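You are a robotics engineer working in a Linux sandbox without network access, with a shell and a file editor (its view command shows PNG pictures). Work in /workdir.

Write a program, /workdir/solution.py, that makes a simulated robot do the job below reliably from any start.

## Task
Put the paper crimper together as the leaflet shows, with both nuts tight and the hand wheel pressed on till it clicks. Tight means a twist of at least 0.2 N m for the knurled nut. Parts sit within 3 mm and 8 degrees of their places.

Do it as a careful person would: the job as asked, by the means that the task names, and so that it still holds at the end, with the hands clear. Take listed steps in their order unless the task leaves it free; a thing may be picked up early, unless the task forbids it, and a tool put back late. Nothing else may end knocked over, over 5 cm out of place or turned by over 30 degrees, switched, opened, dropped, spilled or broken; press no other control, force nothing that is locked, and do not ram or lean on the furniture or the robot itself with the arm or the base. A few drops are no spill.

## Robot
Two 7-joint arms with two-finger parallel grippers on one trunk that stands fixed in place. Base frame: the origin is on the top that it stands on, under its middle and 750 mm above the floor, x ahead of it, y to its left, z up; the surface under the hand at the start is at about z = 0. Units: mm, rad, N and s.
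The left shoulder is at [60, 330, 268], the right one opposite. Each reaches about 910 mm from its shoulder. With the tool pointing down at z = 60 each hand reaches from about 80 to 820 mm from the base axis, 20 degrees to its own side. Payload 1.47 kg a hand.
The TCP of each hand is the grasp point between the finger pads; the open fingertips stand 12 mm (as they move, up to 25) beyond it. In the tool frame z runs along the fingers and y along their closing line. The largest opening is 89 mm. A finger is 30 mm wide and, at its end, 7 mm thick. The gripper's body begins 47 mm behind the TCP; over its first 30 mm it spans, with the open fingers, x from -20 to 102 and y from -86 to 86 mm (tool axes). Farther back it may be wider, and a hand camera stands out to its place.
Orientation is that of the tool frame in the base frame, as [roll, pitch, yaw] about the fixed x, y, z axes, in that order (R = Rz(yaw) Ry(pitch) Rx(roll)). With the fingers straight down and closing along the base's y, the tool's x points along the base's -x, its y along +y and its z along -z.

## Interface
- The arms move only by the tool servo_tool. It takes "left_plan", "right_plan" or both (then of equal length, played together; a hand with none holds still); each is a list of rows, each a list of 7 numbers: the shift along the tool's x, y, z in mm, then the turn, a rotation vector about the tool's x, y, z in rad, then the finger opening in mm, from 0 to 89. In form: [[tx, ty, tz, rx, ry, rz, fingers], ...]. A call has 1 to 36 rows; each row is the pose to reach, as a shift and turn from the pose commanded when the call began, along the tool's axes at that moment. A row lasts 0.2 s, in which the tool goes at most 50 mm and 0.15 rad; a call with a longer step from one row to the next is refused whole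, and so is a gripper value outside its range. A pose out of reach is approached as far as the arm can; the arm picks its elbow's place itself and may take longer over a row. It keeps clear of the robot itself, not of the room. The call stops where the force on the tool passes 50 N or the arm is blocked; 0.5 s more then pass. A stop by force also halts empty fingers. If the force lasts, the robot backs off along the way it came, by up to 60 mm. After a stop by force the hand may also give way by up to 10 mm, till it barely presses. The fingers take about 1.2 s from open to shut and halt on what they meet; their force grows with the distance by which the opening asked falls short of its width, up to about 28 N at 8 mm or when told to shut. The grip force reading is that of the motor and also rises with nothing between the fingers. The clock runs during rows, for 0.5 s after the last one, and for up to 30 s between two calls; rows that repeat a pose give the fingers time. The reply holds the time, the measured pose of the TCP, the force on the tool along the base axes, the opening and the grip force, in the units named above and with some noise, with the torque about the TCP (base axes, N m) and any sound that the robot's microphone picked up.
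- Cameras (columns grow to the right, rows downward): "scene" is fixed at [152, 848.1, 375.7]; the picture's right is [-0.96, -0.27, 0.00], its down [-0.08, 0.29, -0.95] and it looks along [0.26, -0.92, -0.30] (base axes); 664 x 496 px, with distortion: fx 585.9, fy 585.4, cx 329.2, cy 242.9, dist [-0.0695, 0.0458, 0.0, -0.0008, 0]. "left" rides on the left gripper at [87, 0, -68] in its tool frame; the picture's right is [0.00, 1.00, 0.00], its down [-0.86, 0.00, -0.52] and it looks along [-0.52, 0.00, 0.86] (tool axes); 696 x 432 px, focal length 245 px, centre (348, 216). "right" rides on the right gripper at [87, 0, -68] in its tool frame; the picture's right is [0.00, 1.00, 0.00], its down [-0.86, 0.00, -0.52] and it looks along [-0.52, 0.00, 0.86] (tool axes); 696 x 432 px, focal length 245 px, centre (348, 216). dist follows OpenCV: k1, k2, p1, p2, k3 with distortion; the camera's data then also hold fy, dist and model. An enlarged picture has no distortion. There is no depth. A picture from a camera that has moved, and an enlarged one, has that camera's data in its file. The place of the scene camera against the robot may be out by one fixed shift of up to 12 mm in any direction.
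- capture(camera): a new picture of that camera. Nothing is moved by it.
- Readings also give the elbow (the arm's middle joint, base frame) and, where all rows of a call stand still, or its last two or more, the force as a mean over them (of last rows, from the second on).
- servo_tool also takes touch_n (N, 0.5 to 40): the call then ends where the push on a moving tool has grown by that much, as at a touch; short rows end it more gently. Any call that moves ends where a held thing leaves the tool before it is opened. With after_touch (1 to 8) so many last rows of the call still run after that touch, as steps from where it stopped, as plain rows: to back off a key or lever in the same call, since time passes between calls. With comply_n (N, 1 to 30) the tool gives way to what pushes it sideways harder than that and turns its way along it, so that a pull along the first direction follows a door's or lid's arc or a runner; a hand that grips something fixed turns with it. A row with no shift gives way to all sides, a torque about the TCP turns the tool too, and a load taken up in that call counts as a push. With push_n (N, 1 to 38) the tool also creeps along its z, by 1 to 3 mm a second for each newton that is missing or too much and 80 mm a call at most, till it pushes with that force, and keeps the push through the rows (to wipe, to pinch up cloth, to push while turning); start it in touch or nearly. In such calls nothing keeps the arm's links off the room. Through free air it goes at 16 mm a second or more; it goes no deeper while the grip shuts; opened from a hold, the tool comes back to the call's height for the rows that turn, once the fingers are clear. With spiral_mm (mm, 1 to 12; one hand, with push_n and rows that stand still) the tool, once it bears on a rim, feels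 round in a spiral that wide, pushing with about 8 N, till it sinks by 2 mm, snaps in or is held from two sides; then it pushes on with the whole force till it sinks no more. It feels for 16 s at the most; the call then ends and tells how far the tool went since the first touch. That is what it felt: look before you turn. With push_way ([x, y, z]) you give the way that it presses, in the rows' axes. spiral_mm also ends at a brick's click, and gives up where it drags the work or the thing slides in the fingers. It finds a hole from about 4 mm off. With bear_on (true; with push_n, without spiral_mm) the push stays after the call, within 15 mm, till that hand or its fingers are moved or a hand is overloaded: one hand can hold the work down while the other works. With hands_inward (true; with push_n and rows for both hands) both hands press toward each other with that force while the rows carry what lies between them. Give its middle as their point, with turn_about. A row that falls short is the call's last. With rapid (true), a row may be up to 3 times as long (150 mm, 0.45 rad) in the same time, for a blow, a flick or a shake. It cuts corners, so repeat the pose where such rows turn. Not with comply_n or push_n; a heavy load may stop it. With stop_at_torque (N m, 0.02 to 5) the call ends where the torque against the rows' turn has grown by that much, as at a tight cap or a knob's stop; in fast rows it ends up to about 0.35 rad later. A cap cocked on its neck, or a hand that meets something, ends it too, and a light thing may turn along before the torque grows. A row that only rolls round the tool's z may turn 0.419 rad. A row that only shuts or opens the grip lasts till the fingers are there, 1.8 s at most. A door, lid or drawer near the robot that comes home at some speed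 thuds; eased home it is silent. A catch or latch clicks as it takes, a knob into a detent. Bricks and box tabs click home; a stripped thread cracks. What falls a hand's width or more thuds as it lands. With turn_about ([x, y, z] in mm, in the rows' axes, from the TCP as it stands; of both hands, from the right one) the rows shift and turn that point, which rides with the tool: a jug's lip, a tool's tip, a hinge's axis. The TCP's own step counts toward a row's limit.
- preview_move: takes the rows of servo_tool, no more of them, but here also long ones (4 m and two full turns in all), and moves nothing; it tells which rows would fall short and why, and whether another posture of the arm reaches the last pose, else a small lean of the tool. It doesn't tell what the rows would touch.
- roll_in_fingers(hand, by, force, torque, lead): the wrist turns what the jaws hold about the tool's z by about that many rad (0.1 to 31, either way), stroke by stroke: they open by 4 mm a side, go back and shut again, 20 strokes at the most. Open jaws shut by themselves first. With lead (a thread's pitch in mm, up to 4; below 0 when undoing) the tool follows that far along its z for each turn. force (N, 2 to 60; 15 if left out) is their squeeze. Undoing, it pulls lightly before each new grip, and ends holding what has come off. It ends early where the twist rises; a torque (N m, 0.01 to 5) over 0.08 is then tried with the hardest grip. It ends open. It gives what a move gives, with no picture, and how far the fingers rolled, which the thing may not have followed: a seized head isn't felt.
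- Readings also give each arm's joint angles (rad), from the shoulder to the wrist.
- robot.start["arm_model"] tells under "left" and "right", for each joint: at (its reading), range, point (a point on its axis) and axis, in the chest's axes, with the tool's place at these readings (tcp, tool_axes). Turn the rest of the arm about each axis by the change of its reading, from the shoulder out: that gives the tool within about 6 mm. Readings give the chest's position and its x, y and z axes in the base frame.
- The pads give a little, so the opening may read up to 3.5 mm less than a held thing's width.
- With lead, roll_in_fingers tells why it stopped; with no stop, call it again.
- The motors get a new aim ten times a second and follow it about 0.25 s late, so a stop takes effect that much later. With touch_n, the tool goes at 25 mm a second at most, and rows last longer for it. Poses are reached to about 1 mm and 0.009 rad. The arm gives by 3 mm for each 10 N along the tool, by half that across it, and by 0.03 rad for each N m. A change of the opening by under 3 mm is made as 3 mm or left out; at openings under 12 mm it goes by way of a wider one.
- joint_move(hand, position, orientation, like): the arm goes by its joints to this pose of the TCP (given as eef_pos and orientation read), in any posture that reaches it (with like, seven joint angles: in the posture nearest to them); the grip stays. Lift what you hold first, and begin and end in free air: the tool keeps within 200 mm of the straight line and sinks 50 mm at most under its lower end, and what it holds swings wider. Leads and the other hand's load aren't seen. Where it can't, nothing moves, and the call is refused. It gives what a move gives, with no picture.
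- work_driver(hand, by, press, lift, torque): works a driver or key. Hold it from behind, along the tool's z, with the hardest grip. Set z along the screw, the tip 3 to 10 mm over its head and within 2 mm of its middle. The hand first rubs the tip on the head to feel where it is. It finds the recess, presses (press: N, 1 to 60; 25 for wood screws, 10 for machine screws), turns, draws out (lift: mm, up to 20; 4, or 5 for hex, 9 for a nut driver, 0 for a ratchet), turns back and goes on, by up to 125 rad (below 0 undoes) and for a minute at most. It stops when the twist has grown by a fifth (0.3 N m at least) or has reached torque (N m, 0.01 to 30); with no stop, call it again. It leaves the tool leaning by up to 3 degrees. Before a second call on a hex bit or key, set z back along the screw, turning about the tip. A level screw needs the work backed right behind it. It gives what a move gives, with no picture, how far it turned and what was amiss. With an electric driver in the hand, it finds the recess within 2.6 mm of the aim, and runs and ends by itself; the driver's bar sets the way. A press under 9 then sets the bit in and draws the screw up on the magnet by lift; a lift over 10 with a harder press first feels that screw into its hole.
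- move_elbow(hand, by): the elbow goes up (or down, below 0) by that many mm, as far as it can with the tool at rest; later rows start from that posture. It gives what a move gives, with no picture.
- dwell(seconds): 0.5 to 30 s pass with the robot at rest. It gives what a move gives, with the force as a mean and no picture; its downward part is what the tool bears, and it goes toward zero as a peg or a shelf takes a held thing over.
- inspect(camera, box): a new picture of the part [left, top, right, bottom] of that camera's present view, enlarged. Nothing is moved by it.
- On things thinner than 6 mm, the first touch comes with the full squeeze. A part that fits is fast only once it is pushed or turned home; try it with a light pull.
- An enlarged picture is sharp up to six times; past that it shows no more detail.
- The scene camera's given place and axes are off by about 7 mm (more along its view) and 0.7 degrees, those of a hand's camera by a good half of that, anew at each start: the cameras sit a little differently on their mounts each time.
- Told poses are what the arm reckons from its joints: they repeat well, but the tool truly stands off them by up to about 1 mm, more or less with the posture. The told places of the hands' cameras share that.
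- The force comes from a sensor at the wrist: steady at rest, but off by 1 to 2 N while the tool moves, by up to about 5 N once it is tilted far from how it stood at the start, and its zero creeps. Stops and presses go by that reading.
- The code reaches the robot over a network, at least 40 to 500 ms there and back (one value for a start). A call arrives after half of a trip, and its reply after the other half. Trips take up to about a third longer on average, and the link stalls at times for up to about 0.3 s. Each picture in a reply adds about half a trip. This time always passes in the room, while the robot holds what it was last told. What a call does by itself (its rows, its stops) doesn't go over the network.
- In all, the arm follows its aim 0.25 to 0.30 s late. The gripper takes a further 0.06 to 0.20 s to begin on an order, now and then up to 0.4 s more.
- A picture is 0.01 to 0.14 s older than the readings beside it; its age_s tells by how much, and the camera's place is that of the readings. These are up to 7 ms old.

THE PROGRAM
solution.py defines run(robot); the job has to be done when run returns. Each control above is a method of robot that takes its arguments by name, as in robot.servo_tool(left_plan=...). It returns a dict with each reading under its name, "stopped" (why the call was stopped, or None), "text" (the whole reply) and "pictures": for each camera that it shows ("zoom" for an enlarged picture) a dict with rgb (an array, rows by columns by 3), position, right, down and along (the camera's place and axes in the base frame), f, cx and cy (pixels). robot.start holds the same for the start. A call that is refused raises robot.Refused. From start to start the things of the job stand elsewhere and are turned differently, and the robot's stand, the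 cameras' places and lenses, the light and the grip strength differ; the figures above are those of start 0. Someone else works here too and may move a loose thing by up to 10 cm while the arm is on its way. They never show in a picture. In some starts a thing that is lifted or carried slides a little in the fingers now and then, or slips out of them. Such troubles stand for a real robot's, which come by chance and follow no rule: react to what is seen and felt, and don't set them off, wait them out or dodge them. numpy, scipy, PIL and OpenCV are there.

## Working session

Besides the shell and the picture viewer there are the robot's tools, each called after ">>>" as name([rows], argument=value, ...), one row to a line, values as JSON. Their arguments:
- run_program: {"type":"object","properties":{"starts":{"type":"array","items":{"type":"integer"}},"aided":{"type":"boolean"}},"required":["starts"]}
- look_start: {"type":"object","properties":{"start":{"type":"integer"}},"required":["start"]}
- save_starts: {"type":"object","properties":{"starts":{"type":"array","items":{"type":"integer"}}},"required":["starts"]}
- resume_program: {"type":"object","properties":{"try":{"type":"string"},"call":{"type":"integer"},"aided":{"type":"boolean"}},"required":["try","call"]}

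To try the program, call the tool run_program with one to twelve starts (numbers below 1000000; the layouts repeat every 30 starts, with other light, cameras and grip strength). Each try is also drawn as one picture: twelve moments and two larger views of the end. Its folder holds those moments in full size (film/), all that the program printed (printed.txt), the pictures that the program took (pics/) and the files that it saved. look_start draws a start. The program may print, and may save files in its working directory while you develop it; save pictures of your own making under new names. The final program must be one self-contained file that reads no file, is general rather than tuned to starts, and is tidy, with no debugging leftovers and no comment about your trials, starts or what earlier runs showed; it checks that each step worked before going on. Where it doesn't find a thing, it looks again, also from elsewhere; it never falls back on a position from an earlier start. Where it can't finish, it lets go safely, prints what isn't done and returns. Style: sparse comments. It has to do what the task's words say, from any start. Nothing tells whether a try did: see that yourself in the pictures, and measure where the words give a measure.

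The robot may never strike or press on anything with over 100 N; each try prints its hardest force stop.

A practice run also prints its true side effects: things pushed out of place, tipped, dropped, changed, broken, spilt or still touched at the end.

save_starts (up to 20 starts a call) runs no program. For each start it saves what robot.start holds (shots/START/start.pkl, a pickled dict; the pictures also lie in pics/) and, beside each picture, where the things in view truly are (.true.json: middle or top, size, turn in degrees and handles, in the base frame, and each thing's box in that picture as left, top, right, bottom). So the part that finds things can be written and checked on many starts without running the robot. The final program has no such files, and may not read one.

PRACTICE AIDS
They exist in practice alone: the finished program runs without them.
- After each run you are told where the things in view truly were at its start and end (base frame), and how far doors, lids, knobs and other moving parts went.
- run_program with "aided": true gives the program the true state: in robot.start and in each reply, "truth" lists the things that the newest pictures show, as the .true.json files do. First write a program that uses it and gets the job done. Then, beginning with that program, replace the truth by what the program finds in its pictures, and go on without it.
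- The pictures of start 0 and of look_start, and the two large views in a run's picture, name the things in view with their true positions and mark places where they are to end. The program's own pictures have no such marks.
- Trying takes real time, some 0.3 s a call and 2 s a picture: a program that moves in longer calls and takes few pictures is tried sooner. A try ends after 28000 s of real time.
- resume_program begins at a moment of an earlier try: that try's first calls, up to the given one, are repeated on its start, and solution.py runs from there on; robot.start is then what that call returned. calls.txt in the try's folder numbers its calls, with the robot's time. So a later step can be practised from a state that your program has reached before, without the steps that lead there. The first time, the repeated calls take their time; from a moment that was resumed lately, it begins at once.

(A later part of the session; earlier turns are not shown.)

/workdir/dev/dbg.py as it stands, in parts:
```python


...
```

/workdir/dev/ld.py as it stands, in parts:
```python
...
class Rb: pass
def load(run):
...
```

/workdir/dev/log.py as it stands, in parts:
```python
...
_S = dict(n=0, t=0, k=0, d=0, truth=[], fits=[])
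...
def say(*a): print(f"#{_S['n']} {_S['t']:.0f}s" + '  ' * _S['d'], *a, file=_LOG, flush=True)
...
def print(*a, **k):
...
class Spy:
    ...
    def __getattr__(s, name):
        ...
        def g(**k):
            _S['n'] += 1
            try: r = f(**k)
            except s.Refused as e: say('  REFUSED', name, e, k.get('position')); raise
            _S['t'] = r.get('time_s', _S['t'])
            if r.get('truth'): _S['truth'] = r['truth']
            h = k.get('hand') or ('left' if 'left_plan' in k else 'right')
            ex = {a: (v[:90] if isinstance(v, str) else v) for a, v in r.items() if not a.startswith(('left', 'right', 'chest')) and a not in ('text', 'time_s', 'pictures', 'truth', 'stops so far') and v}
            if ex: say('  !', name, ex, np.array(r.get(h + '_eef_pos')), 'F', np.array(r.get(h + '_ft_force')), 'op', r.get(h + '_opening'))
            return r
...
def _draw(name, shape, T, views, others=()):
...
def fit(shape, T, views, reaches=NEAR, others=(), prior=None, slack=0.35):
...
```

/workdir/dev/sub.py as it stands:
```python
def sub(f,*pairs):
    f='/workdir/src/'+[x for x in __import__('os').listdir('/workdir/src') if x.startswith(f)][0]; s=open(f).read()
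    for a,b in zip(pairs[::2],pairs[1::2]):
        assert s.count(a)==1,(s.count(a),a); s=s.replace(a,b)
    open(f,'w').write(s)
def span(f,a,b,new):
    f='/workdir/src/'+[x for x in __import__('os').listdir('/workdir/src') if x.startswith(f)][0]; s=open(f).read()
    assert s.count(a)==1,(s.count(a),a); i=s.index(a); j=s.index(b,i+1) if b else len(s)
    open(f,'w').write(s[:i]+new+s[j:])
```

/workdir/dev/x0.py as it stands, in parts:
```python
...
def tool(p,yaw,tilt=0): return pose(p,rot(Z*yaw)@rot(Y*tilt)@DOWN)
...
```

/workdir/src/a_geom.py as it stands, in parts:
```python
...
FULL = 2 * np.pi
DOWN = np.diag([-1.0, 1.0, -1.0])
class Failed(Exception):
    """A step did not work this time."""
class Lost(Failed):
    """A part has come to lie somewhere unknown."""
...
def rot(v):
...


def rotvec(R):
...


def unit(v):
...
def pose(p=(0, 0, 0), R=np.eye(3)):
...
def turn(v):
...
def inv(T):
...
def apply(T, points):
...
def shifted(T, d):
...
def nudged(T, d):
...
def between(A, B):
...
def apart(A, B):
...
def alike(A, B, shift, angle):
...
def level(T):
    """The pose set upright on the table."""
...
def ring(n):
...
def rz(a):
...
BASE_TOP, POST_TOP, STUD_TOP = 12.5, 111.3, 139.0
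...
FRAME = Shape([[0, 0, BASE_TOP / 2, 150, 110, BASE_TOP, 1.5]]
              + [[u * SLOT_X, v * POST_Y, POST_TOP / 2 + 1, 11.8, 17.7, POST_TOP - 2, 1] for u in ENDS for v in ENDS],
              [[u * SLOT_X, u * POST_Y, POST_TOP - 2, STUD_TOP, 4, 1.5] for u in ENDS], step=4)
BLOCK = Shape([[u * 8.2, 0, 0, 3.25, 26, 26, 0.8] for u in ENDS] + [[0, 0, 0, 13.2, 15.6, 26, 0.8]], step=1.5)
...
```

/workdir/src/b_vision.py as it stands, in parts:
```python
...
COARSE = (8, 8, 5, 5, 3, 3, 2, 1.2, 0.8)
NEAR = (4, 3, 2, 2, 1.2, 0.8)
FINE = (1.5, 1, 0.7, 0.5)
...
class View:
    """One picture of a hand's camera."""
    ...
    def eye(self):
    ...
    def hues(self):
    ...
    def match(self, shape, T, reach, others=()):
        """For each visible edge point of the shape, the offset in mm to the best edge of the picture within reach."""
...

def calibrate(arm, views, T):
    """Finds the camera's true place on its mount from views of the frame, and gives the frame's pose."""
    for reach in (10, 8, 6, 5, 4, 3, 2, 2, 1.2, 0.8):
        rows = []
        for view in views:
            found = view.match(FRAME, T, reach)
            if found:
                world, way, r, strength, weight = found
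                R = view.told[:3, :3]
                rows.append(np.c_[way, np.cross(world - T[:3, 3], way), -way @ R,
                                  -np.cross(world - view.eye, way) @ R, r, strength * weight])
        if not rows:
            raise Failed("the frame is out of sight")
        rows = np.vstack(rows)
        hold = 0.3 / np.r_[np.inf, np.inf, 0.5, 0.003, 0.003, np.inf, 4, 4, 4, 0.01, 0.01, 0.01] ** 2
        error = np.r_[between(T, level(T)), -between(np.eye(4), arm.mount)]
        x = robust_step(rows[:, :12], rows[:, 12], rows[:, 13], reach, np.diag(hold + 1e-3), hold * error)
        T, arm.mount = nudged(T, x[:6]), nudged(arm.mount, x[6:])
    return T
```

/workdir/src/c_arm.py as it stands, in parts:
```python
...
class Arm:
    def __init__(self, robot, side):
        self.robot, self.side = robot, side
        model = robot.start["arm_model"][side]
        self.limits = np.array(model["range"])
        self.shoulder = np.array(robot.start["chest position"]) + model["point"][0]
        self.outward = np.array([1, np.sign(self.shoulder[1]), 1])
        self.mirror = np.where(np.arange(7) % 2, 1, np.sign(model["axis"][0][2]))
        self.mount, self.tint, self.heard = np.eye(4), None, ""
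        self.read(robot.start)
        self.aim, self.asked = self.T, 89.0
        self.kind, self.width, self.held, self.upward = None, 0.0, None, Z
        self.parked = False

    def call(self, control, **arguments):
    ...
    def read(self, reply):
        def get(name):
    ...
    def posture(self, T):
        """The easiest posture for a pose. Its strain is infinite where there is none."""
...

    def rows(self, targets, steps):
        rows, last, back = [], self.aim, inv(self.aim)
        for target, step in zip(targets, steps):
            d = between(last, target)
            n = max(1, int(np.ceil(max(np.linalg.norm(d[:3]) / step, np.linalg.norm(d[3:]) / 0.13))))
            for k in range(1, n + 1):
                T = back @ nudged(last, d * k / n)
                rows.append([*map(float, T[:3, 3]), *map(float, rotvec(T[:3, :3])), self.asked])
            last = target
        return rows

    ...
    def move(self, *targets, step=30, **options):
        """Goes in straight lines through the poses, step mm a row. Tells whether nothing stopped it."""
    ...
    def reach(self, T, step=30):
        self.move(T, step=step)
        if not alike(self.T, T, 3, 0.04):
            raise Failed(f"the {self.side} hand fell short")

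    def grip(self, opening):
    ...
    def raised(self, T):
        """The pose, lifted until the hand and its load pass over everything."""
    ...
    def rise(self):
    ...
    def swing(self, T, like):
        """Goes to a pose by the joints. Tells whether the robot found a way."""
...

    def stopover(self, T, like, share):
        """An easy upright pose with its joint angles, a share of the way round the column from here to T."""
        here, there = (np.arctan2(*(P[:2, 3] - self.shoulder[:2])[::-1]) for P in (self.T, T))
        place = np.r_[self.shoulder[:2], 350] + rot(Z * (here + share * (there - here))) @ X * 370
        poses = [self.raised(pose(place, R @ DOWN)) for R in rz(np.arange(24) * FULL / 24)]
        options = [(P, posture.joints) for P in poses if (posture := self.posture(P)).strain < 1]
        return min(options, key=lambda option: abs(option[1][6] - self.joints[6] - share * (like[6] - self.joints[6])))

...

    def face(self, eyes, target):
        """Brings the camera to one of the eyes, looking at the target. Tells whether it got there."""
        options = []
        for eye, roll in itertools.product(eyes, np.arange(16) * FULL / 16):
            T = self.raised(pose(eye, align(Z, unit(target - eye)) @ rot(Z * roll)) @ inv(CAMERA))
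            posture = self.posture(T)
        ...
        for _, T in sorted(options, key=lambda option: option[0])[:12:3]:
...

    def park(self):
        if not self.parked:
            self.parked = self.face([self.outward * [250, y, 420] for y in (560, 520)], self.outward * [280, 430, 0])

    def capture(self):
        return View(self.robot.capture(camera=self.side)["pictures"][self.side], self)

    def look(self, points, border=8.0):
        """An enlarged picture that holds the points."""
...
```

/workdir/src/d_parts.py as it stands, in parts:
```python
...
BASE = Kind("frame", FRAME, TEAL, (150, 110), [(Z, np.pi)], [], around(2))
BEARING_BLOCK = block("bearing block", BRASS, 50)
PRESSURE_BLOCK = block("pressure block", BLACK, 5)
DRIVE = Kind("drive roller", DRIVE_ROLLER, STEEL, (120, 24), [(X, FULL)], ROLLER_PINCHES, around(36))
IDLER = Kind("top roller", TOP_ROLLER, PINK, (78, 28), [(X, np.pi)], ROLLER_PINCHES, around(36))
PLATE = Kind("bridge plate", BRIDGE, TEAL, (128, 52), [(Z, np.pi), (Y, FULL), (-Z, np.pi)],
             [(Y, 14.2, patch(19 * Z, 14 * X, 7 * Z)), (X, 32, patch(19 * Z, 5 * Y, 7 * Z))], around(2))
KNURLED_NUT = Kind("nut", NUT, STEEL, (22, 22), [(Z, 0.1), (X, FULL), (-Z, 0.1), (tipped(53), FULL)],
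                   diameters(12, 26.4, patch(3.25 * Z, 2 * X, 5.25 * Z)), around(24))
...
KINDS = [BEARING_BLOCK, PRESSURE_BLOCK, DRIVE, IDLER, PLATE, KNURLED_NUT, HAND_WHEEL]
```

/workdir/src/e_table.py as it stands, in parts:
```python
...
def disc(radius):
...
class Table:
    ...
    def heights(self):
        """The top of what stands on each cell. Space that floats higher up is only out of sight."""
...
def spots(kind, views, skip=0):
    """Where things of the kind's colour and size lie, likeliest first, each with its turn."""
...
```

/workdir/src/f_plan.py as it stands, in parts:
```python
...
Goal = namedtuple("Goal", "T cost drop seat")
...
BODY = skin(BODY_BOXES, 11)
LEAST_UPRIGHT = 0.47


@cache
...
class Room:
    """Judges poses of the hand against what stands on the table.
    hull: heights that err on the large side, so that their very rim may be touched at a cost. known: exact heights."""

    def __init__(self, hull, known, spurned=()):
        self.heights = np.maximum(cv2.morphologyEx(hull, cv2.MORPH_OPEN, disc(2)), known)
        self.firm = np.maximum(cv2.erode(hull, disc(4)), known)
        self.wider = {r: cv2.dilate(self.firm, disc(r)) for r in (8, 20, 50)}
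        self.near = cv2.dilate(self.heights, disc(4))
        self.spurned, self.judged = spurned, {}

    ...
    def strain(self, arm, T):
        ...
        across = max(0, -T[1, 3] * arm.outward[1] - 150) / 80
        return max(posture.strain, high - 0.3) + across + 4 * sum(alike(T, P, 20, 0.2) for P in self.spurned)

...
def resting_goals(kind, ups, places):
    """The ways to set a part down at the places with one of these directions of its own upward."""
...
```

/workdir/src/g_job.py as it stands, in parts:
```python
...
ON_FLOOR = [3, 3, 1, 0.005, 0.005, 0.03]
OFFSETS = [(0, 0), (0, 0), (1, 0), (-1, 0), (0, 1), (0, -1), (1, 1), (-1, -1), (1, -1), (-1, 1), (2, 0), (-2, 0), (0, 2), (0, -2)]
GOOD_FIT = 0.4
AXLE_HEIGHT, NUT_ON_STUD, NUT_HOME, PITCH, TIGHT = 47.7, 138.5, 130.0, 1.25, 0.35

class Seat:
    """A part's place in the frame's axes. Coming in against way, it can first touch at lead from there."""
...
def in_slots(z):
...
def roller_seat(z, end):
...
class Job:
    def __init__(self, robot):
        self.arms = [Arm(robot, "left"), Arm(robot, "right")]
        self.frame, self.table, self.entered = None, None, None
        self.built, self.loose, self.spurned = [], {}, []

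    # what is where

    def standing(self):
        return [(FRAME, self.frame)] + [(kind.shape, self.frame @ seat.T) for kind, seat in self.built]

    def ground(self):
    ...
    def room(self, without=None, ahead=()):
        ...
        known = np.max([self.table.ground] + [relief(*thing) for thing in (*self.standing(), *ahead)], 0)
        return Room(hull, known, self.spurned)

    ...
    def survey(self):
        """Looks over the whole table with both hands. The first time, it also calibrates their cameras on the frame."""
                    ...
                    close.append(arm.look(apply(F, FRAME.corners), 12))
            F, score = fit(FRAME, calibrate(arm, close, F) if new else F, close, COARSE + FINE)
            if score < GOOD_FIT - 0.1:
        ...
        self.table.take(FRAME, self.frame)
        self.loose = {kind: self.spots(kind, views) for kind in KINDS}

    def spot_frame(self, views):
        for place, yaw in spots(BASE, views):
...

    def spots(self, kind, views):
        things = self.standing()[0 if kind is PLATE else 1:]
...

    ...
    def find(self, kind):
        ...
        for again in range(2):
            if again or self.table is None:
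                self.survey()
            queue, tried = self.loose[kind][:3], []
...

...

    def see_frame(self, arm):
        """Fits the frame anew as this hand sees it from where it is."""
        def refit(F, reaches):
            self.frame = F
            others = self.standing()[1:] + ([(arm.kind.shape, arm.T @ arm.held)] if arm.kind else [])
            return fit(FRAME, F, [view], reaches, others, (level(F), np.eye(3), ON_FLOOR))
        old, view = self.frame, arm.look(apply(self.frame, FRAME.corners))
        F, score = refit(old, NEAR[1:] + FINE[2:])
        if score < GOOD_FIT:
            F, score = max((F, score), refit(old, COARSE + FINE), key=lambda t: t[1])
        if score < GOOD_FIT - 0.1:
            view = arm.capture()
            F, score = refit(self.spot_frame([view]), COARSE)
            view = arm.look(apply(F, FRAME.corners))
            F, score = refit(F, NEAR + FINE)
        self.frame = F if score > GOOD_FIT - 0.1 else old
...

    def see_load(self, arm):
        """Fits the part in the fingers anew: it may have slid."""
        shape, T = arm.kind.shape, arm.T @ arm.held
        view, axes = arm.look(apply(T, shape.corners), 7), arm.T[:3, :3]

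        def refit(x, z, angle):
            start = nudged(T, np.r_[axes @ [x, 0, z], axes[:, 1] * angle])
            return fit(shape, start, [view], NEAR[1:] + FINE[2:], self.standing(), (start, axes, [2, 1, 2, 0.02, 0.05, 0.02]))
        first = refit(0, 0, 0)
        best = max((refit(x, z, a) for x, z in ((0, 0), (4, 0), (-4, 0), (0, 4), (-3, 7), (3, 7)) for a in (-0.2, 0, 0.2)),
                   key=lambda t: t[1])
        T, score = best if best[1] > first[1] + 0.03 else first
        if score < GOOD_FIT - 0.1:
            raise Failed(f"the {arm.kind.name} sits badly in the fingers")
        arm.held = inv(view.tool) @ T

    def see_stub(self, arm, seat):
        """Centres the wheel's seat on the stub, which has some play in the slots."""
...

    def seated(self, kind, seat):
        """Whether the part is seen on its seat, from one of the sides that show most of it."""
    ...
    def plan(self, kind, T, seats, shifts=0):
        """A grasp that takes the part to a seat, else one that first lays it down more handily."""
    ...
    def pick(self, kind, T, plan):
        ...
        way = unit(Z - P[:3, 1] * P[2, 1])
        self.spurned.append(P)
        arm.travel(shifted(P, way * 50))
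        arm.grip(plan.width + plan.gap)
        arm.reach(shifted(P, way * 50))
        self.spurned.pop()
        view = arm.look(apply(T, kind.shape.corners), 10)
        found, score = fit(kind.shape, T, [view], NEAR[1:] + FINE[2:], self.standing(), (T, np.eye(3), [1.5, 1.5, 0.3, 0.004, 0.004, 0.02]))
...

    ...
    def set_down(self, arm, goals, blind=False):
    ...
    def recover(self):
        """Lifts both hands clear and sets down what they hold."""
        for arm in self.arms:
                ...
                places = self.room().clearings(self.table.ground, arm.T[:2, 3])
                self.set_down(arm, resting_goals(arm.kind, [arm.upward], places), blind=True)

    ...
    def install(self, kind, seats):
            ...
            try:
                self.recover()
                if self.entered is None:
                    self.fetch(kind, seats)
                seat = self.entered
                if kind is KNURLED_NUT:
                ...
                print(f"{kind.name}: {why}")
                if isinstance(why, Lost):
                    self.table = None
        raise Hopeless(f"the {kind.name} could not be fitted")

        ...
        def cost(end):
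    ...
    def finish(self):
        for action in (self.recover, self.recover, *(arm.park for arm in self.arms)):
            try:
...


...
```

```bash
cd /workdir && python - <<'E'
exec(open('dev/sub.py').read())
span('c','    def stopover(self','    def face(self','''    def bearing(self, T):
        return np.arctan2(*(T[:2, 3] - self.shoulder[:2])[::-1])

    def easy(self, bearing, reach, roll):
        """A high, upright pose with its joint angles, that far from the column and with the last joint near roll."""
        place = np.r_[self.shoulder[:2], 380] + rot(Z * bearing) @ X * reach
        poses = [self.raised(pose(place, R @ DOWN)) for R in rz(np.arange(24) * FULL / 24)]
        options = [(T, posture.joints) for T in poses if (posture := self.posture(T)).strain < 1]
        return min(options, key=lambda option: abs(option[1][6] - roll))

    def travel(self, T):
        """Goes up, and over to above the pose: at once where the robot finds a way, else by easy stopovers."""
        self.rise()
        self.parked, posture = False, self.posture(T)
        like = posture.joints if posture.strain < np.inf else self.joints
        ends = [self.bearing(T), 370, like[6]], [self.bearing(self.T), 370, self.joints[6]]
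        route = [(self.raised(T), like)] + [self.easy(*stop) for stop in np.linspace(*ends, 3)]
        while route:
            reached = next((i for i, stop in enumerate(route) if self.swing(*stop)), 0 if len(route) == 1 else None)
            if reached is None:
                break
            route = route[:reached]
        if not route and not alike(self.T, self.raised(T), 5, 0.06):
            self.move(self.raised(T))
        if not alike(self.T, self.raised(T), 5, 0.06):
            self.spurned.append(T)
            raise Failed(f"the {self.side} arm finds no way there")

''')
span('c','    def park(self)','    def capture(','''    def park(self):
        """Stretches out to its own side, which keeps the elbow out of the other arm's way too."""
        if not self.parked:
            self.travel(self.easy(0.9 * self.outward[1], 450, self.joints[6])[0])
            self.parked = True

''')
sub('c','''        self.kind, self.width, self.held, self.upward = None, 0.0, None, Z
        self.parked = False
''','''        self.kind, self.width, self.held, self.origin = None, 0.0, None, None
        self.parked, self.spurned = False, []
''','''    def rows(self''','''    def spurns(self, T):
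        """How often the arm has failed at or above this pose."""
        return sum(alike(shifted(T, Z * (P[2, 3] - T[2, 3])), P, 30, 0.2) for P in self.spurned)

    def rows(self''')
sub('f','''def __init__(self, hull, known, spurned=()):''','''def __init__(self, hull, known):''',
'''        self.wider = {r: cv2.dilate(self.firm, disc(r)) for r in (8, 20, 50)}
''','''        tall = cv2.dilate(cv2.morphologyEx((hull > TALL).astype(np.float32), cv2.MORPH_OPEN, disc(8)), disc(12))
        self.wider = {r: cv2.dilate(np.maximum(self.firm, tall * (TALL + 80)), disc(r)) for r in (8, 20, 50)}
''','self.spurned, self.judged = spurned, {}','self.judged = {}','4 * sum(alike(T, P, 20, 0.2) for P in self.spurned)','4 * arm.spurns(T)',
'LEAST_UPRIGHT = 0.47\n','LEAST_UPRIGHT = 0.47\nTALL = 130\n',
'''so that their very rim may be touched at a cost. known: exact heights."""''','''so that their very rim may be touched at a cost. known: exact heights.
    Tall things may have thin tips and topple easily: they get a wider berth."""''')
sub('g','self.built, self.loose, self.spurned = [], {}, []','self.built, self.loose = [], {}','return Room(hull, known, self.spurned)','return Room(hull, known)',
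'''        self.spurned.append(P)
        arm.travel(shifted(P, way * 50))
        arm.grip(plan.width + plan.gap)
        arm.reach(shifted(P, way * 50))
        self.spurned.pop()
''','''        arm.travel(shifted(P, way * 50))
        arm.grip(plan.width + plan.gap)
        arm.reach(shifted(P, way * 50))
''','''        self.spurned.append(P)
        if not arm.move''','''        arm.spurned.append(P)
        if not arm.move''','''        self.spurned.pop()
        arm.kind, arm.held, arm.upward = kind, inv(arm.T) @ found, found[2, :3]''','''        arm.spurned.pop()
        arm.kind, arm.held, arm.origin = kind, inv(arm.T) @ found, found''',
'''        """Lifts both hands clear and sets down what they hold."""''','''        """Lifts both hands clear and puts what they hold back, or else on a free place."""''',
'''self.set_down(arm, resting_goals(arm.kind, [arm.upward], places), blind=True)''',
'''goals = resting_goals(arm.kind, [arm.origin[2, :3]], places)
                self.set_down(arm, [Goal(arm.origin, -2.0, 6.0, None)] + goals, blind=True)''')
sub('c','''        if not alike(self.T, T, 3, 0.04):
            raise''','''        if not alike(self.T, T, 3, 0.04):
            self.spurned.append(T)
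            raise''')
E
cat > dev/loadtest.py <<'E'
exec(open('/workdir/dev/ld.py').read())
import json,sys
def support(shape, T, view, others=()):
    m=view.match(shape, T, 0.7, others)
    if not m: return -99
    _, _, r, strength, weight = m
    return (weight * (strength * np.exp(-0.5 * (r / 0.35) ** 2) - 0.4)).sum()
start=pickle.load(open('/workdir/shots/0/start.pkl','rb')); rb=Rb(); rb.start=start
run,name,mount,op=sys.argv[1],sys.argv[2],eval(sys.argv[3]),float(sys.argv[4])
j=json.load(open(f'{run}/pics/{name}.json')); j['rgb']=cv2.imread(f'{run}/pics/{name}.png')[:,:,::-1]
arm=Arm(rb,'right'); arm.opening=op; arm.mount=pose(mount); v=View(j,arm)
R0=np.c_[Y,-X,Z] if op<22 else np.eye(3)
res=[]
for th in np.radians(np.arange(0,180,10)):
  for x in (-10,-5,0,5,10):
    for z in (6,12,18,24):
        S=v.tool@pose([x,0,z],rot(Y*th)@R0)
        T,s=fit(BLOCK,S,[v],NEAR[1:]+FINE[2:],(),(S,v.tool[:3,:3],[2,1,2,.02,.05,.02]))
        H=inv(v.tool)@T; res.append((s,support(BLOCK,T,v),H[:3,3],np.degrees(rotvec(H[:3,:3]@R0.T))[1]%180,T))
for key in (0,1):
    seen=[]
    for r in sorted(res,key=lambda r:-r[key]):
        if all(np.linalg.norm(r[2]-q[2])>1.5 or abs(r[3]-q[3])>3 for q in seen): seen.append(r)
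        if len(seen)==4: break
    for r in seen: print(key,f'{r[0]:.2f} {r[1]:.0f}',r[2].round(1),round(r[3]))
E
python - <<'E'
import glob,json
for run,n in (('runs/027_start64',65),('runs/027_start67',97),('runs/027_start67',227)):
    calls=[l.split() for l in open(run+'/calls.txt')]
    k=sum(1 for c in calls[:n] if c[-1] in('capture','inspect'))
    f=[x for x in sorted(glob.glob(run+'/pics/*.png')) if not x.split('/')[-1].startswith('000')]
    print(run,calls[n-1],f[k-1], open(run+'/log.txt').readline()[:130])
E
grep -B3 -A3 '#97 153s   load\|#227 369s   load\|#610 1130s   load' runs/027_start67/log.txt | cut -c1-150;  grep -B3 -A3 '#460 861s   load' runs/027_start63/log.txt | cut -c1-150
```

```text
runs/027_start64 ['65', '105.9', 's', 'inspect'] runs/027_start64/pics/080_zoom.png #46 71s survey [314.5  27.9  -0.3][  0.  -0. 103.] [array([ 0.6,  0.1, -8.4]), array([-0.4,  2.3, -0.3])] {'bea': [[184, -248], [3
runs/027_start67 ['97', '153.0', 's', 'inspect'] runs/027_start67/pics/117_zoom.png #46 69s survey [296.3   4.2   0.3][-0. -0. 73.] [array([-1.2,  1.8,  4.8]), array([-4.6,  3. , -5.6])] {'bea': [[250, -322], [196,
runs/027_start67 ['227', '369.6', 's', 'inspect'] runs/027_start67/pics/262_zoom.png #46 69s survey [296.3   4.2   0.3][-0. -0. 73.] [array([-1.2,  1.8,  4.8]), array([-4.6,  3. , -5.6])] {'bea': [[250, -322], [196,
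#87 132s plan right c3.5 w20 g13 45>45 seat
#95 150s picked ov 0.92 0.94 op 19.7 held [-0.1  0.   0.2] F [ 0.  -1.1 -0.5]
#95 150s insert
#97 153s   load 0.80 [-4.3  0.3  6.1][ 0.3 -8.1  0.5]
#98 153s   frame 0.72 [-0.1 -0.2  0.1][ 0.2  0.  -0. ]
#101 157s   load 0.82 [ 0.3 -0.5 -0.9][-0.7  1.9 -0.5]
#102 157s   frame 0.76 [ 0.  -0.3  0. ][ 0.  0. -0.]
--
#217 346s plan right c4.8 w26 g13 53>38 [ 320. -210.   22.]
#225 366s picked ov 0.96 0.90 op 26.1 held [0.2 0.  0.2] F [-0.6 -1.1  1.5]
#225 366s set_down
#227 369s   load 0.98 [ 0.2 -0.2  2.4][ 0.1  3.2 -0.1]
#229 375s   release [-197.5  -85.3   25.4][ -0.  -0. -58.] F [ 0.6 -1.5 -0.6] lean 41
#241 388s locate pressure block [ 320. -210.] -> [ 324.3 -210.    23.1][  -0.    0. -165.] up [ 0. -0.  1.] 0.74 3
#241 388s plan right c1.3 w20 g13 0>0 seat
--
#600 1103s plan left c2.4 w45 g13 45>47 seat
#608 1126s picked ov 0.94 0.78 op 44.4 held [0.3 0.  0.4] F [-0.7  0.1 -0.8]
#608 1126s insert
#610 1130s   load 0.92 [ 3.5 -0.   1.6][ 0.1 -1.5 -0.3]
#611 1130s   frame 0.73 [-1.  -1.  -0.8][ 0.   0.1 -0.1]
#613 1134s   load 0.88 [ 0. -0.  0.][ 0.1 -0.1  0. ]
#614 1134s   frame 0.72 [ 0.2  0.3 -0.4][ 0.1 -0.  -0.1]
#450 836s plan right c4.3 w26 g13 33>60 seat
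#458 857s picked ov 0.32 0.53 op 26.0 held [ 0.1  0.  -0. ] F [ 0.6 -1.1 -0.3]
#458 857s insert
#460 861s   load 0.81 [-2.2 -0.1  6.8][ 0.  11.5  0. ]
#461 861s   frame 0.77 [-1.2 -0.1 -1. ][ 0.1  0.1 -0. ]
#464 866s   load 0.80 [ 0.5 -0.  -0.4][-0.1  0.1  0. ]
#465 866s   frame 0.78 [-0.1 -0.2  0.2][-0.1 -0.   0.1]
```

```bash
cd /workdir && python - <<'E'
exec(open('dev/sub.py').read())
span('c','''        route = [(self.raised(T), like)]''','    def face(self','''        over, stops = self.raised(T), [self.easy(*stop) for stop in np.linspace(*ends, 3)]
        while not self.swing(over, like):
            reached = next((i for i, stop in enumerate(stops) if self.swing(*stop)), None)
            if not stops:
                self.move(over)
            if reached is None:
                break
            stops = stops[:reached]
        if not alike(self.T, over, 5, 0.06):
            self.spurned.append(T)
            raise Failed(f"the {self.side} arm finds no way there")

''')
E
export OMP_NUM_THREADS=1
(python dev/loadtest.py runs/027_start64 080_zoom "[-0.4,2.3,-0.3]" 19.7 > /tmp/l1.txt; python dev/loadtest.py runs/027_start67 262_zoom "[-4.6,3,-5.6]" 26.1 > /tmp/l3.txt )& python dev/loadtest.py runs/027_start67 117_zoom "[-4.6,3,-5.6]" 19.7 > /tmp/l2.txt; wait; tail -n 20 /tmp/l[123].txt; python -c "
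import cv2,numpy as np
a=[cv2.imread(f) for f in ('runs/027_start67/v0097_load.jpg','runs/027_start67/v0227_load.jpg','runs/027_start67/v0610_load.jpg','runs/027_start63/v0460_load.jpg')]
cv2.imwrite('tmp_a.png',np.vstack([np.hstack(a[:2]),np.hstack(a[2:])]))"
```

```text
==> /tmp/l1.txt <==
0 0.80 31 [ 0.   0.1 24.5] 140
0 0.79 30 [-2.   0.1 25. ] 139
0 0.78 61 [ 0.7 -0.3 26.3] 150
0 0.75 44 [ 0.6 -0.  23.9] 128
1 0.78 61 [ 0.7 -0.3 26.3] 150
1 0.71 48 [-0.6 -0.4 22.2] 171
1 0.69 45 [ 0.4 -0.1 18.1] 151
1 0.75 44 [ 0.6 -0.  23.9] 128

==> /tmp/l2.txt <==
0 0.86 53 [-1.5 -0.6 25.6] 130
0 0.75 52 [-3.3  0.6 20.2] 70
0 0.75 56 [-3.5  0.6 25.4] 120
0 0.74 34 [ 1.1  0.4 25.7] 49
1 0.75 56 [-3.5  0.6 25.4] 120
1 0.86 53 [-1.5 -0.6 25.6] 130
1 0.73 53 [-4.5  0.6 24.9] 170
1 0.75 52 [-3.3  0.6 20.2] 70

==> /tmp/l3.txt <==
0 0.94 34 [-12.3  -0.1  26.6] 40
0 0.94 33 [-11.3   0.   27.4] 51
0 0.88 29 [ 1.1 -0.  12. ] 51
0 0.85 35 [ 0.9  1.5 12.3] 52
1 0.85 35 [ 0.9  1.5 12.3] 52
1 0.94 34 [-12.3  -0.1  26.6] 40
1 0.94 33 [-11.3   0.   27.4] 51
1 0.88 29 [ 1.1 -0.  12. ] 51
```

View /workdir/tmp_a.png

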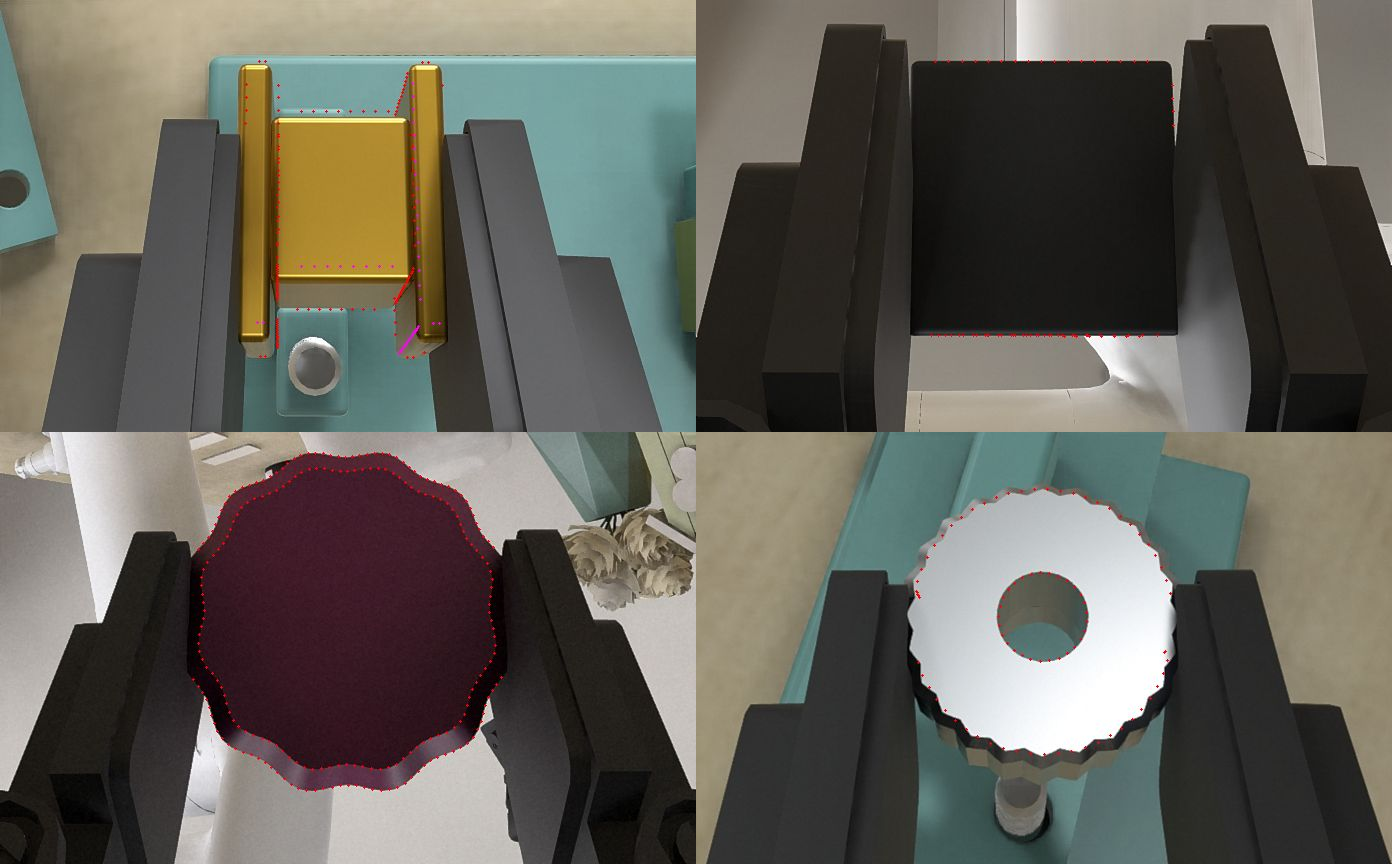

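```bash
cd /workdir && python - <<'E'
exec(open('dev/sub.py').read())
sub('b','def calibrate(arm','''def support(shape, T, view, others):
    """How much of the picture's level edges a pose explains: these tell how a part sits between the fingers."""
    found = view.match(shape, T, 0.7, others)
    if not found:
        return 0.0
    _, way, r, strength, weight = found
    crosswise = np.maximum(1 - (way @ view.T[:3, 0]) ** 2, 0) ** 2
    return (crosswise * np.sqrt(weight) * (strength * np.exp(-0.5 * (r / 0.35) ** 2) - 0.25)).sum()


def calibrate(arm''')
span('g','    def see_load(self','    def see_stub(','''    def see_load(self, arm):
        """Fits the part in the fingers anew. It may have slid, but the picture must clearly bear that out."""
        shape, T, axes, others = arm.kind.shape, arm.T @ arm.held, arm.T[:3, :3], self.standing()
        view, fits = arm.look(apply(T, shape.corners), 8), []
        for (x, z), angle in itertools.product(SLIDES, (0, -0.15, 0.15)):
            start = nudged(T, np.r_[axes @ [x, 0, z], axes[:, 1] * angle])
            found, score = fit(shape, start, [view], NEAR[1:] + FINE[2:], others, (start, axes, [2, 1, 2, 0.02, 0.03, 0.02]))
            fits.append((support(shape, found, view, others) * (1 - np.dot(apart(found, T), [0.025, 1.5])), score, found))
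        _, score, found = max(fits, key=lambda t: t[0])
        if score < GOOD_FIT - 0.1:
            raise Failed(f"the {arm.kind.name} sits badly in the fingers")
        arm.held = inv(view.tool) @ found

''')
sub('g','GOOD_FIT = 0.4\n','SLIDES = [(0, 0), (4, 0), (-4, 0), (0, 4), (0, -3), (-3, 7), (3, 7)]\nGOOD_FIT = 0.4\n',
'''    def standing(self):
        return [(FRAME, self.frame)] + [(kind.shape, self.frame @ seat.T) for kind, seat in self.built]
''','''    def parts(self, F):
        return [(kind.shape, F @ seat.T) for kind, seat in self.built]

    def standing(self):
        return [(FRAME, self.frame)] + self.parts(self.frame)
''',
'F, score = fit(FRAME, calibrate(arm, close, F) if new else F, close, COARSE + FINE)','F, score = self.fit_frame(calibrate(arm, close, F) if new else F, close, COARSE + FINE)')
span('g','    def spot_frame(self','    def spots(self','''    def fit_frame(self, F, views, reaches, load=(), slack=0.35):
        return fit(FRAME, F, views, reaches, [*self.parts(F), *load], (level(F), np.eye(3), ON_FLOOR), slack)

    def spot_frame(self, views, load=()):
        """Where the frame roughly stands: where it was last, or else about where its colour shows."""
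        guesses = [pose(np.r_[place, 0], rot(Z * yaw)) for place, yaw in spots(BASE, views)[:1]]
        if self.frame is None and not guesses:
            raise Failed("the frame was not found")
        if self.frame is None:
            return guesses[0]
        F, score = self.fit_frame(self.frame, views, COARSE[2:7], load, 1)
        if score > GOOD_FIT + 0.1 or not guesses:
            return F
        guess = min((guesses[0] @ turn(Z * a) for a in (0, np.pi)), key=lambda G: apart(G, self.frame)[1])
        starts = [guess @ pose(shift, rot(Z * a)) for shift in [0 * X, *ring(6) * 16] for a in (-0.17, 0, 0.17)]
        fits = [self.fit_frame(start, views, (12, 12, *COARSE[:7]), load, 1) for start in starts]
        return max((F, score), *fits, key=lambda t: t[1])[0]

''')
span('g','    def see_frame(self','    def see_load(','''    def see_frame(self, arm):
        """Fits the frame anew as this hand sees it from where it is."""
        load = [(arm.kind.shape, arm.T @ arm.held)] if arm.kind else []
        view = arm.look(apply(self.frame, FRAME.corners))
        F, score = self.fit_frame(self.frame, [view], NEAR[1:] + FINE[2:], load)
        if score < GOOD_FIT:
            F, score = max((F, score), self.fit_frame(self.frame, [view], COARSE + FINE, load), key=lambda t: t[1])
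        if score < GOOD_FIT - 0.1:
            F = self.spot_frame([arm.capture()], load)
            F, score = self.fit_frame(F, [arm.look(apply(F, FRAME.corners))], NEAR + FINE, load)
        if score < GOOD_FIT - 0.1:
            raise Lost("the frame is not where it was")
        self.frame = F

''')
s=open('dev/log.py').read()
s=s.replace("""            if ex: say('  !', name, ex,""","""            ex = {a: (v[8:20] + v[-22:] if a == 'stopped' and 'row' in v else v) for a, v in ex.items() if not a.startswith('stopped in')}
            if _S.get('press') and name == 'servo_tool': say('   press', np.array(r[h + '_eef_pos']), 'F', np.array(r[h + '_ft_force']), f"{np.linalg.norm(r[h + '_ft_force'][:2]):.1f}", 'M', np.array(r[h + '_torque']) * 100)
            if ex: say('  !', name, ex,""").replace("e, k.get('position'))","str(e)[:20], np.array(k.get('position')))")
s+='''
_look = Arm.look
def _lk(self, *a):
    _S['view'] = v = _look(self, *a); return v
Arm.look = _lk
def _pack(v): return dict(rgb=cv2.imencode('.jpg', v.rgb, [cv2.IMWRITE_JPEG_QUALITY, 95])[1], told=v.told, f=v.f, centre=v.centre, mount=v.arm.mount, tint=v.arm.tint, opening=v.arm.opening, side=v.arm.side)
_sl = Job.see_load
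def _see_load(s, arm):
    before, kind = arm.held, arm.kind
    try: _sl(s, arm)
    finally:
        with open('loads.pk', 'ab') as f: pickle.dump((_S['n'], kind.name, _pack(_S['view']), before, arm.held, s.frame, [(k.name, q.T) for k, q in s.built], arm.origin), f)
        _draw('load', kind.shape, _S['view'].tool @ arm.held, [_S['view']])
Job.see_load = _see_load
_pr = Job.press
def _press(s, arm, *a):
    _S['press'] = 1
    try:
        _pr(s, arm, *a)
        if EXTRA:
            A, d = arm.aim, unit(between(a[0](1), a[0](0))[:3])
            for k in (4, 6, 8, 10): arm.move(shifted(A, d * k), step=2)
            arm.move(shifted(A, d * 6), step=2)
    finally: _S['press'] = 0
Job.press = _press
EXTRA = 1
'''
open('dev/log.py','w').write(s)
E
cat > dev/frametest.py <<'E'
exec(open('/workdir/dev/ld.py').read())
import json,sys
start=pickle.load(open('/workdir/shots/0/start.pkl','rb')); rb=Rb(); rb.start=start
run='runs/027_start60'; arm=Arm(rb,'left')
def V(n):
    f=glob.glob(f'{run}/pics/{n:03d}_*.json')[0]; j=json.load(open(f)); j['rgb']=cv2.imread(f[:-4]+'png')[:,:,::-1]; return View(j,arm)
names=[f.split('/')[-1][:-4] for f in sorted(glob.glob(run+'/pics/*.png'))][3:15]; print(names)
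first=[V(int(n[:3])) for n in names]
arm.tint=np.median([v.hues()[:330:4,::4].reshape(-1,3) for v in first[:4]],(0,1))
F=calibrate(arm,first[5::2],pose([259,-33,0],rot(Z*np.radians(8)))); print(F[:3,3],arm.mount[:3,3])
job=Job.__new__(Job)
job.built=[(BEARING_BLOCK,s) for s in in_slots(27)]+[(DRIVE,roller_seat(47.7,1)),(IDLER,roller_seat(76,1))]+[(PRESSURE_BLOCK,s) for s in in_slots(97)]+[(PLATE,Seat(Z*POST_TOP,0)),(KNURLED_NUT,Seat([50,17.2,130],0))]
wide=[V(n) for n in (473,475,477,479)]
for views in (wide,wide[2:3],wide[3:],[V(481)],[V(484)],[V(487)]):
  for d in ([0,0,0,0,0,0],[40,-60,0,0,0,.2]):
    job.frame=nudged(F,np.array(d,float)); t=time.time(); G=job.spot_frame(views); print(len(views),np.round(apart(G,F),2),round(job.fit_frame(G,views,(1,),slack=1)[1],2),round(job.fit_frame(job.frame,views,COARSE[2:7],slack=1)[1],2),round(time.time()-t,1))
E
OMP_NUM_THREADS=1 python dev/frametest.py
```

```text
['007_left', '010_left', '013_left', '015_left', '018_left', '019_zoom', '021_left', '022_zoom', '025_left', '026_zoom', '028_left', '029_zoom']
[260.08 -33.09   0.1 ] [-1.47  0.32  5.27]
4 [1.5  0.01] 0.67 0.67 0.5
4 [1.52 0.01] 0.67 0.09 3.2
1 [1.48 0.01] 0.73 0.73 0.3
1 [103.37   0.01] 0.32 0.15 1.0
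1 [2.65 0.01] 0.7 0.69 0.3
1 [94.68  0.58] 0.14 0.09 1.0
1 [0.64 0.  ] 0.68 0.69 0.3
1 [90.25  0.04] 0.28 0.11 1.1
1 [1.25 0.01] 0.66 0.67 0.3
1 [99.72  0.01] 0.33 0.15 1.1
1 [0.83 0.01] 0.77 0.77 0.3
1 [28.51  1.57] 0.38 0.11 1.1
```

```bash
cd /workdir && python - <<'E'
exec(open('dev/sub.py').read())
sub('g','''        if score < GOOD_FIT - 0.1:
            F = self.spot_frame([arm.capture()], load)
            F, score = self.fit_frame(F, [arm.look(apply(F, FRAME.corners))], NEAR + FINE, load)
''','','def spot_frame(self, views, load=()):','def spot_frame(self, views):','COARSE[2:7], load, 1)','COARSE[2:7], slack=1)','*COARSE[:7]), load, 1)','*COARSE[:7]), slack=1)',
'self.built, self.loose = [], {}','self.built, self.loose, self.stale = [], {}, True',
'''        self.loose = {kind: self.spots(kind, views) for kind in KINDS}
''','''        self.loose, self.stale = {kind: self.spots(kind, views) for kind in KINDS}, False
''','''            if again or self.table is None:
''','''            if again:
''','''                self.recover()
                if self.entered is None:''','''                self.recover()
                if self.stale:
                    self.survey()
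                if self.entered is None:''','''                self.entered = None
                if not self.seated(kind, seat):
''','''                seen, self.entered = self.seated(kind, seat), None
                if not seen:
''','''                if isinstance(why, Lost):
                    self.table = None
''','''                self.stale |= isinstance(why, Lost)
''','''        for action in (self.recover, self.recover, *(arm.park for arm in self.arms)):''','''        for action in [self.recover] * 4 + [arm.park for arm in self.arms]:''')
E
export OMP_NUM_THREADS=1; python dev/plantest.py 0 2 > /tmp/p0.txt 2>&1 & python dev/plantest.py 1 2 > /tmp/p1.txt 2>&1; wait; cat /tmp/p0.txt /tmp/p1.txt | grep -v '^  [a-z]* \[[^|]*| [lr] c[0-3]\.[0-9] [^|]*$' | cut -c1-200
```

```text
30 end -1 0.9
  bea [284.0, -110.0] t90 s0.76 | l c4.5 w20 g13 45>45 drop4 0.4s
  pre [214.0, -420.0] t0 s0.74 | r c2.1 w26 g13 38>38 at[ 318. -326.   22.] 1.7s | r c1.6 w20 g13 8>7 drop0 0.7s
  knu [417.0, -299.0] t180 s0.58 | r c3.8 w26 g13 30>30 at[ 320. -326.   18.] 3.3s | r c4.7 w26 g13 60>30 at[ 321. -327.   22.] 5.6s | r c2.7 w26 g13 52>37 drop0 0.5s
31 end 1 0.9
  bea [388.0, -380.0] t90 s0.75 | r c2.6 w26 g13 8>7 at[ 422. -236.   10.] 0.7s | r c3.5 w26 g13 30>60 at[ 422. -236.   13.] 2.2s | r c3.4 w20 g13 30>60 drop0 0.3s
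35 end 1 1.4
  bea [391.0, -381.0] t90 s0.69 | r c3.0 w26 g13 8>7 at[ 342. -312.   19.] 0.8s | r c3.3 w26 g13 30>60 at[ 342. -312.   22.] 3.2s | r c2.5 w20 g13 0>0 drop48 0.6s
  pre [199.0, -327.0] t0 s0.79 | r c1.9 w26 g13 30>30 at[ 342. -310.   22.] 1.9s | r c1.4 w20 g13 0>0 drop1 0.6s
40 end -1 0.8
  bea [380.0, -309.0] t90 s0.63 | r c1.8 w26 g13 0>0 at[ 396. -106.   13.] 1.2s | r c3.2 w20 g13 30>60 drop0 0.3s
43 end -1 0.9
  bea [391.0, -209.0] t90 s0.61 | r c3.0 w26 g13 38>52 at[ 332. -248.   22.] 3.1s | r c3.5 w20 g13 30>60 drop3 0.3s
  pre [210.0, -431.0] t0 s0.63 | r c4.2 w26 g13 60>60 at[ 328. -254.   22.] 1.7s | r c1.4 w20 g13 8>8 drop1 0.7s
  pre [354.0, -116.0] t90 s0.58 | r c4.3 w26 g13 45>45 at[ 328. -254.   22.] 2.1s | r c3.5 w20 g13 45>45 drop4 0.2s
50 end 1 1.1
  pre [242.0, -431.0] t0 s0.74 | ROUGH r c3.8 w32 g13 60>60 at[ 320. -350.   22.] 1.7s | r c1.5 w20 g13 8>8 drop1 0.5s
37 end -1 1.2
  pre [321.0, -114.0] t90 s0.81 | r c5.0 w26 g7 53>38 at[ 320. -208.   22.] 2.5s | r c3.1 w20 g13 60>30 drop1 0.3s
  knu [387.0, -398.0] t90 s0.61 | r c1.7 w26 g13 7>7 at[ 322. -230.   22.] 1.6s | l c4.2 w26 g13 30>60 drop0 0.6s
34 end -1 1.4
  bea [381.0, -276.0] t90 s0.69 | r c1.7 w26 g13 0>0 at[ 420. -254.   10.] 2.4s | r c3.5 w26 g13 38>52 at[ 258. -300.   22.] 3.1s | r c2.8 w20 g13 23>23 drop24 0.9s
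36 end 1 1.1
  bea [384.0, -375.0] t90 s0.64 | r c2.3 w26 g13 0>0 at[ 342. -196.   19.] 1.0s | r c3.1 w26 g13 30>60 at[ 342. -196.   22.] 3.2s | r c2.5 w20 g13 0>0 drop48 1.0s
41 end 1 1.0
  bea [200.0, -331.0] t0 s0.68 | r c2.2 w26 g13 30>30 at[ 334. -170.   22.] 2.6s | r c2.4 w20 g13 0>0 drop48 1.1s
  bea [388.0, -382.0] t90 s0.66 | r c2.2 w26 g13 0>0 at[ 334. -170.   19.] 0.9s | r c3.1 w26 g13 30>60 at[ 334. -170.   22.] 3.4s | r c2.4 w20 g13 15>15 drop26 0.9s
48 end -1 0.9
  bea [264.0, -116.0] t90 s0.71 | r c2.7 w26 g13 8>7 at[ 338. -246.   19.] 1.6s | r c2.8 w26 g13 38>52 at[ 338. -246.   22.] 3.1s | r c2.3 w20 g13 15>15 drop25 1.0s
  bea [391.0, -420.0] t90 s0.81 | r c4.8 w20 g13 30>60 drop15 0.2s
52 end -1 0.8
  bea [391.0, -413.0] t90 s0.74 | r c1.6 w26 g13 15>15 at[ 278. -238.   19.] 1.0s | r c3.0 w26 g13 38>52 at[ 278. -238.   22.] 2.9s | r c2.4 w20 g13 15>15 drop26 1.3s
```

```bash
cd /workdir && dev/mk
```

```text
(no output)
```

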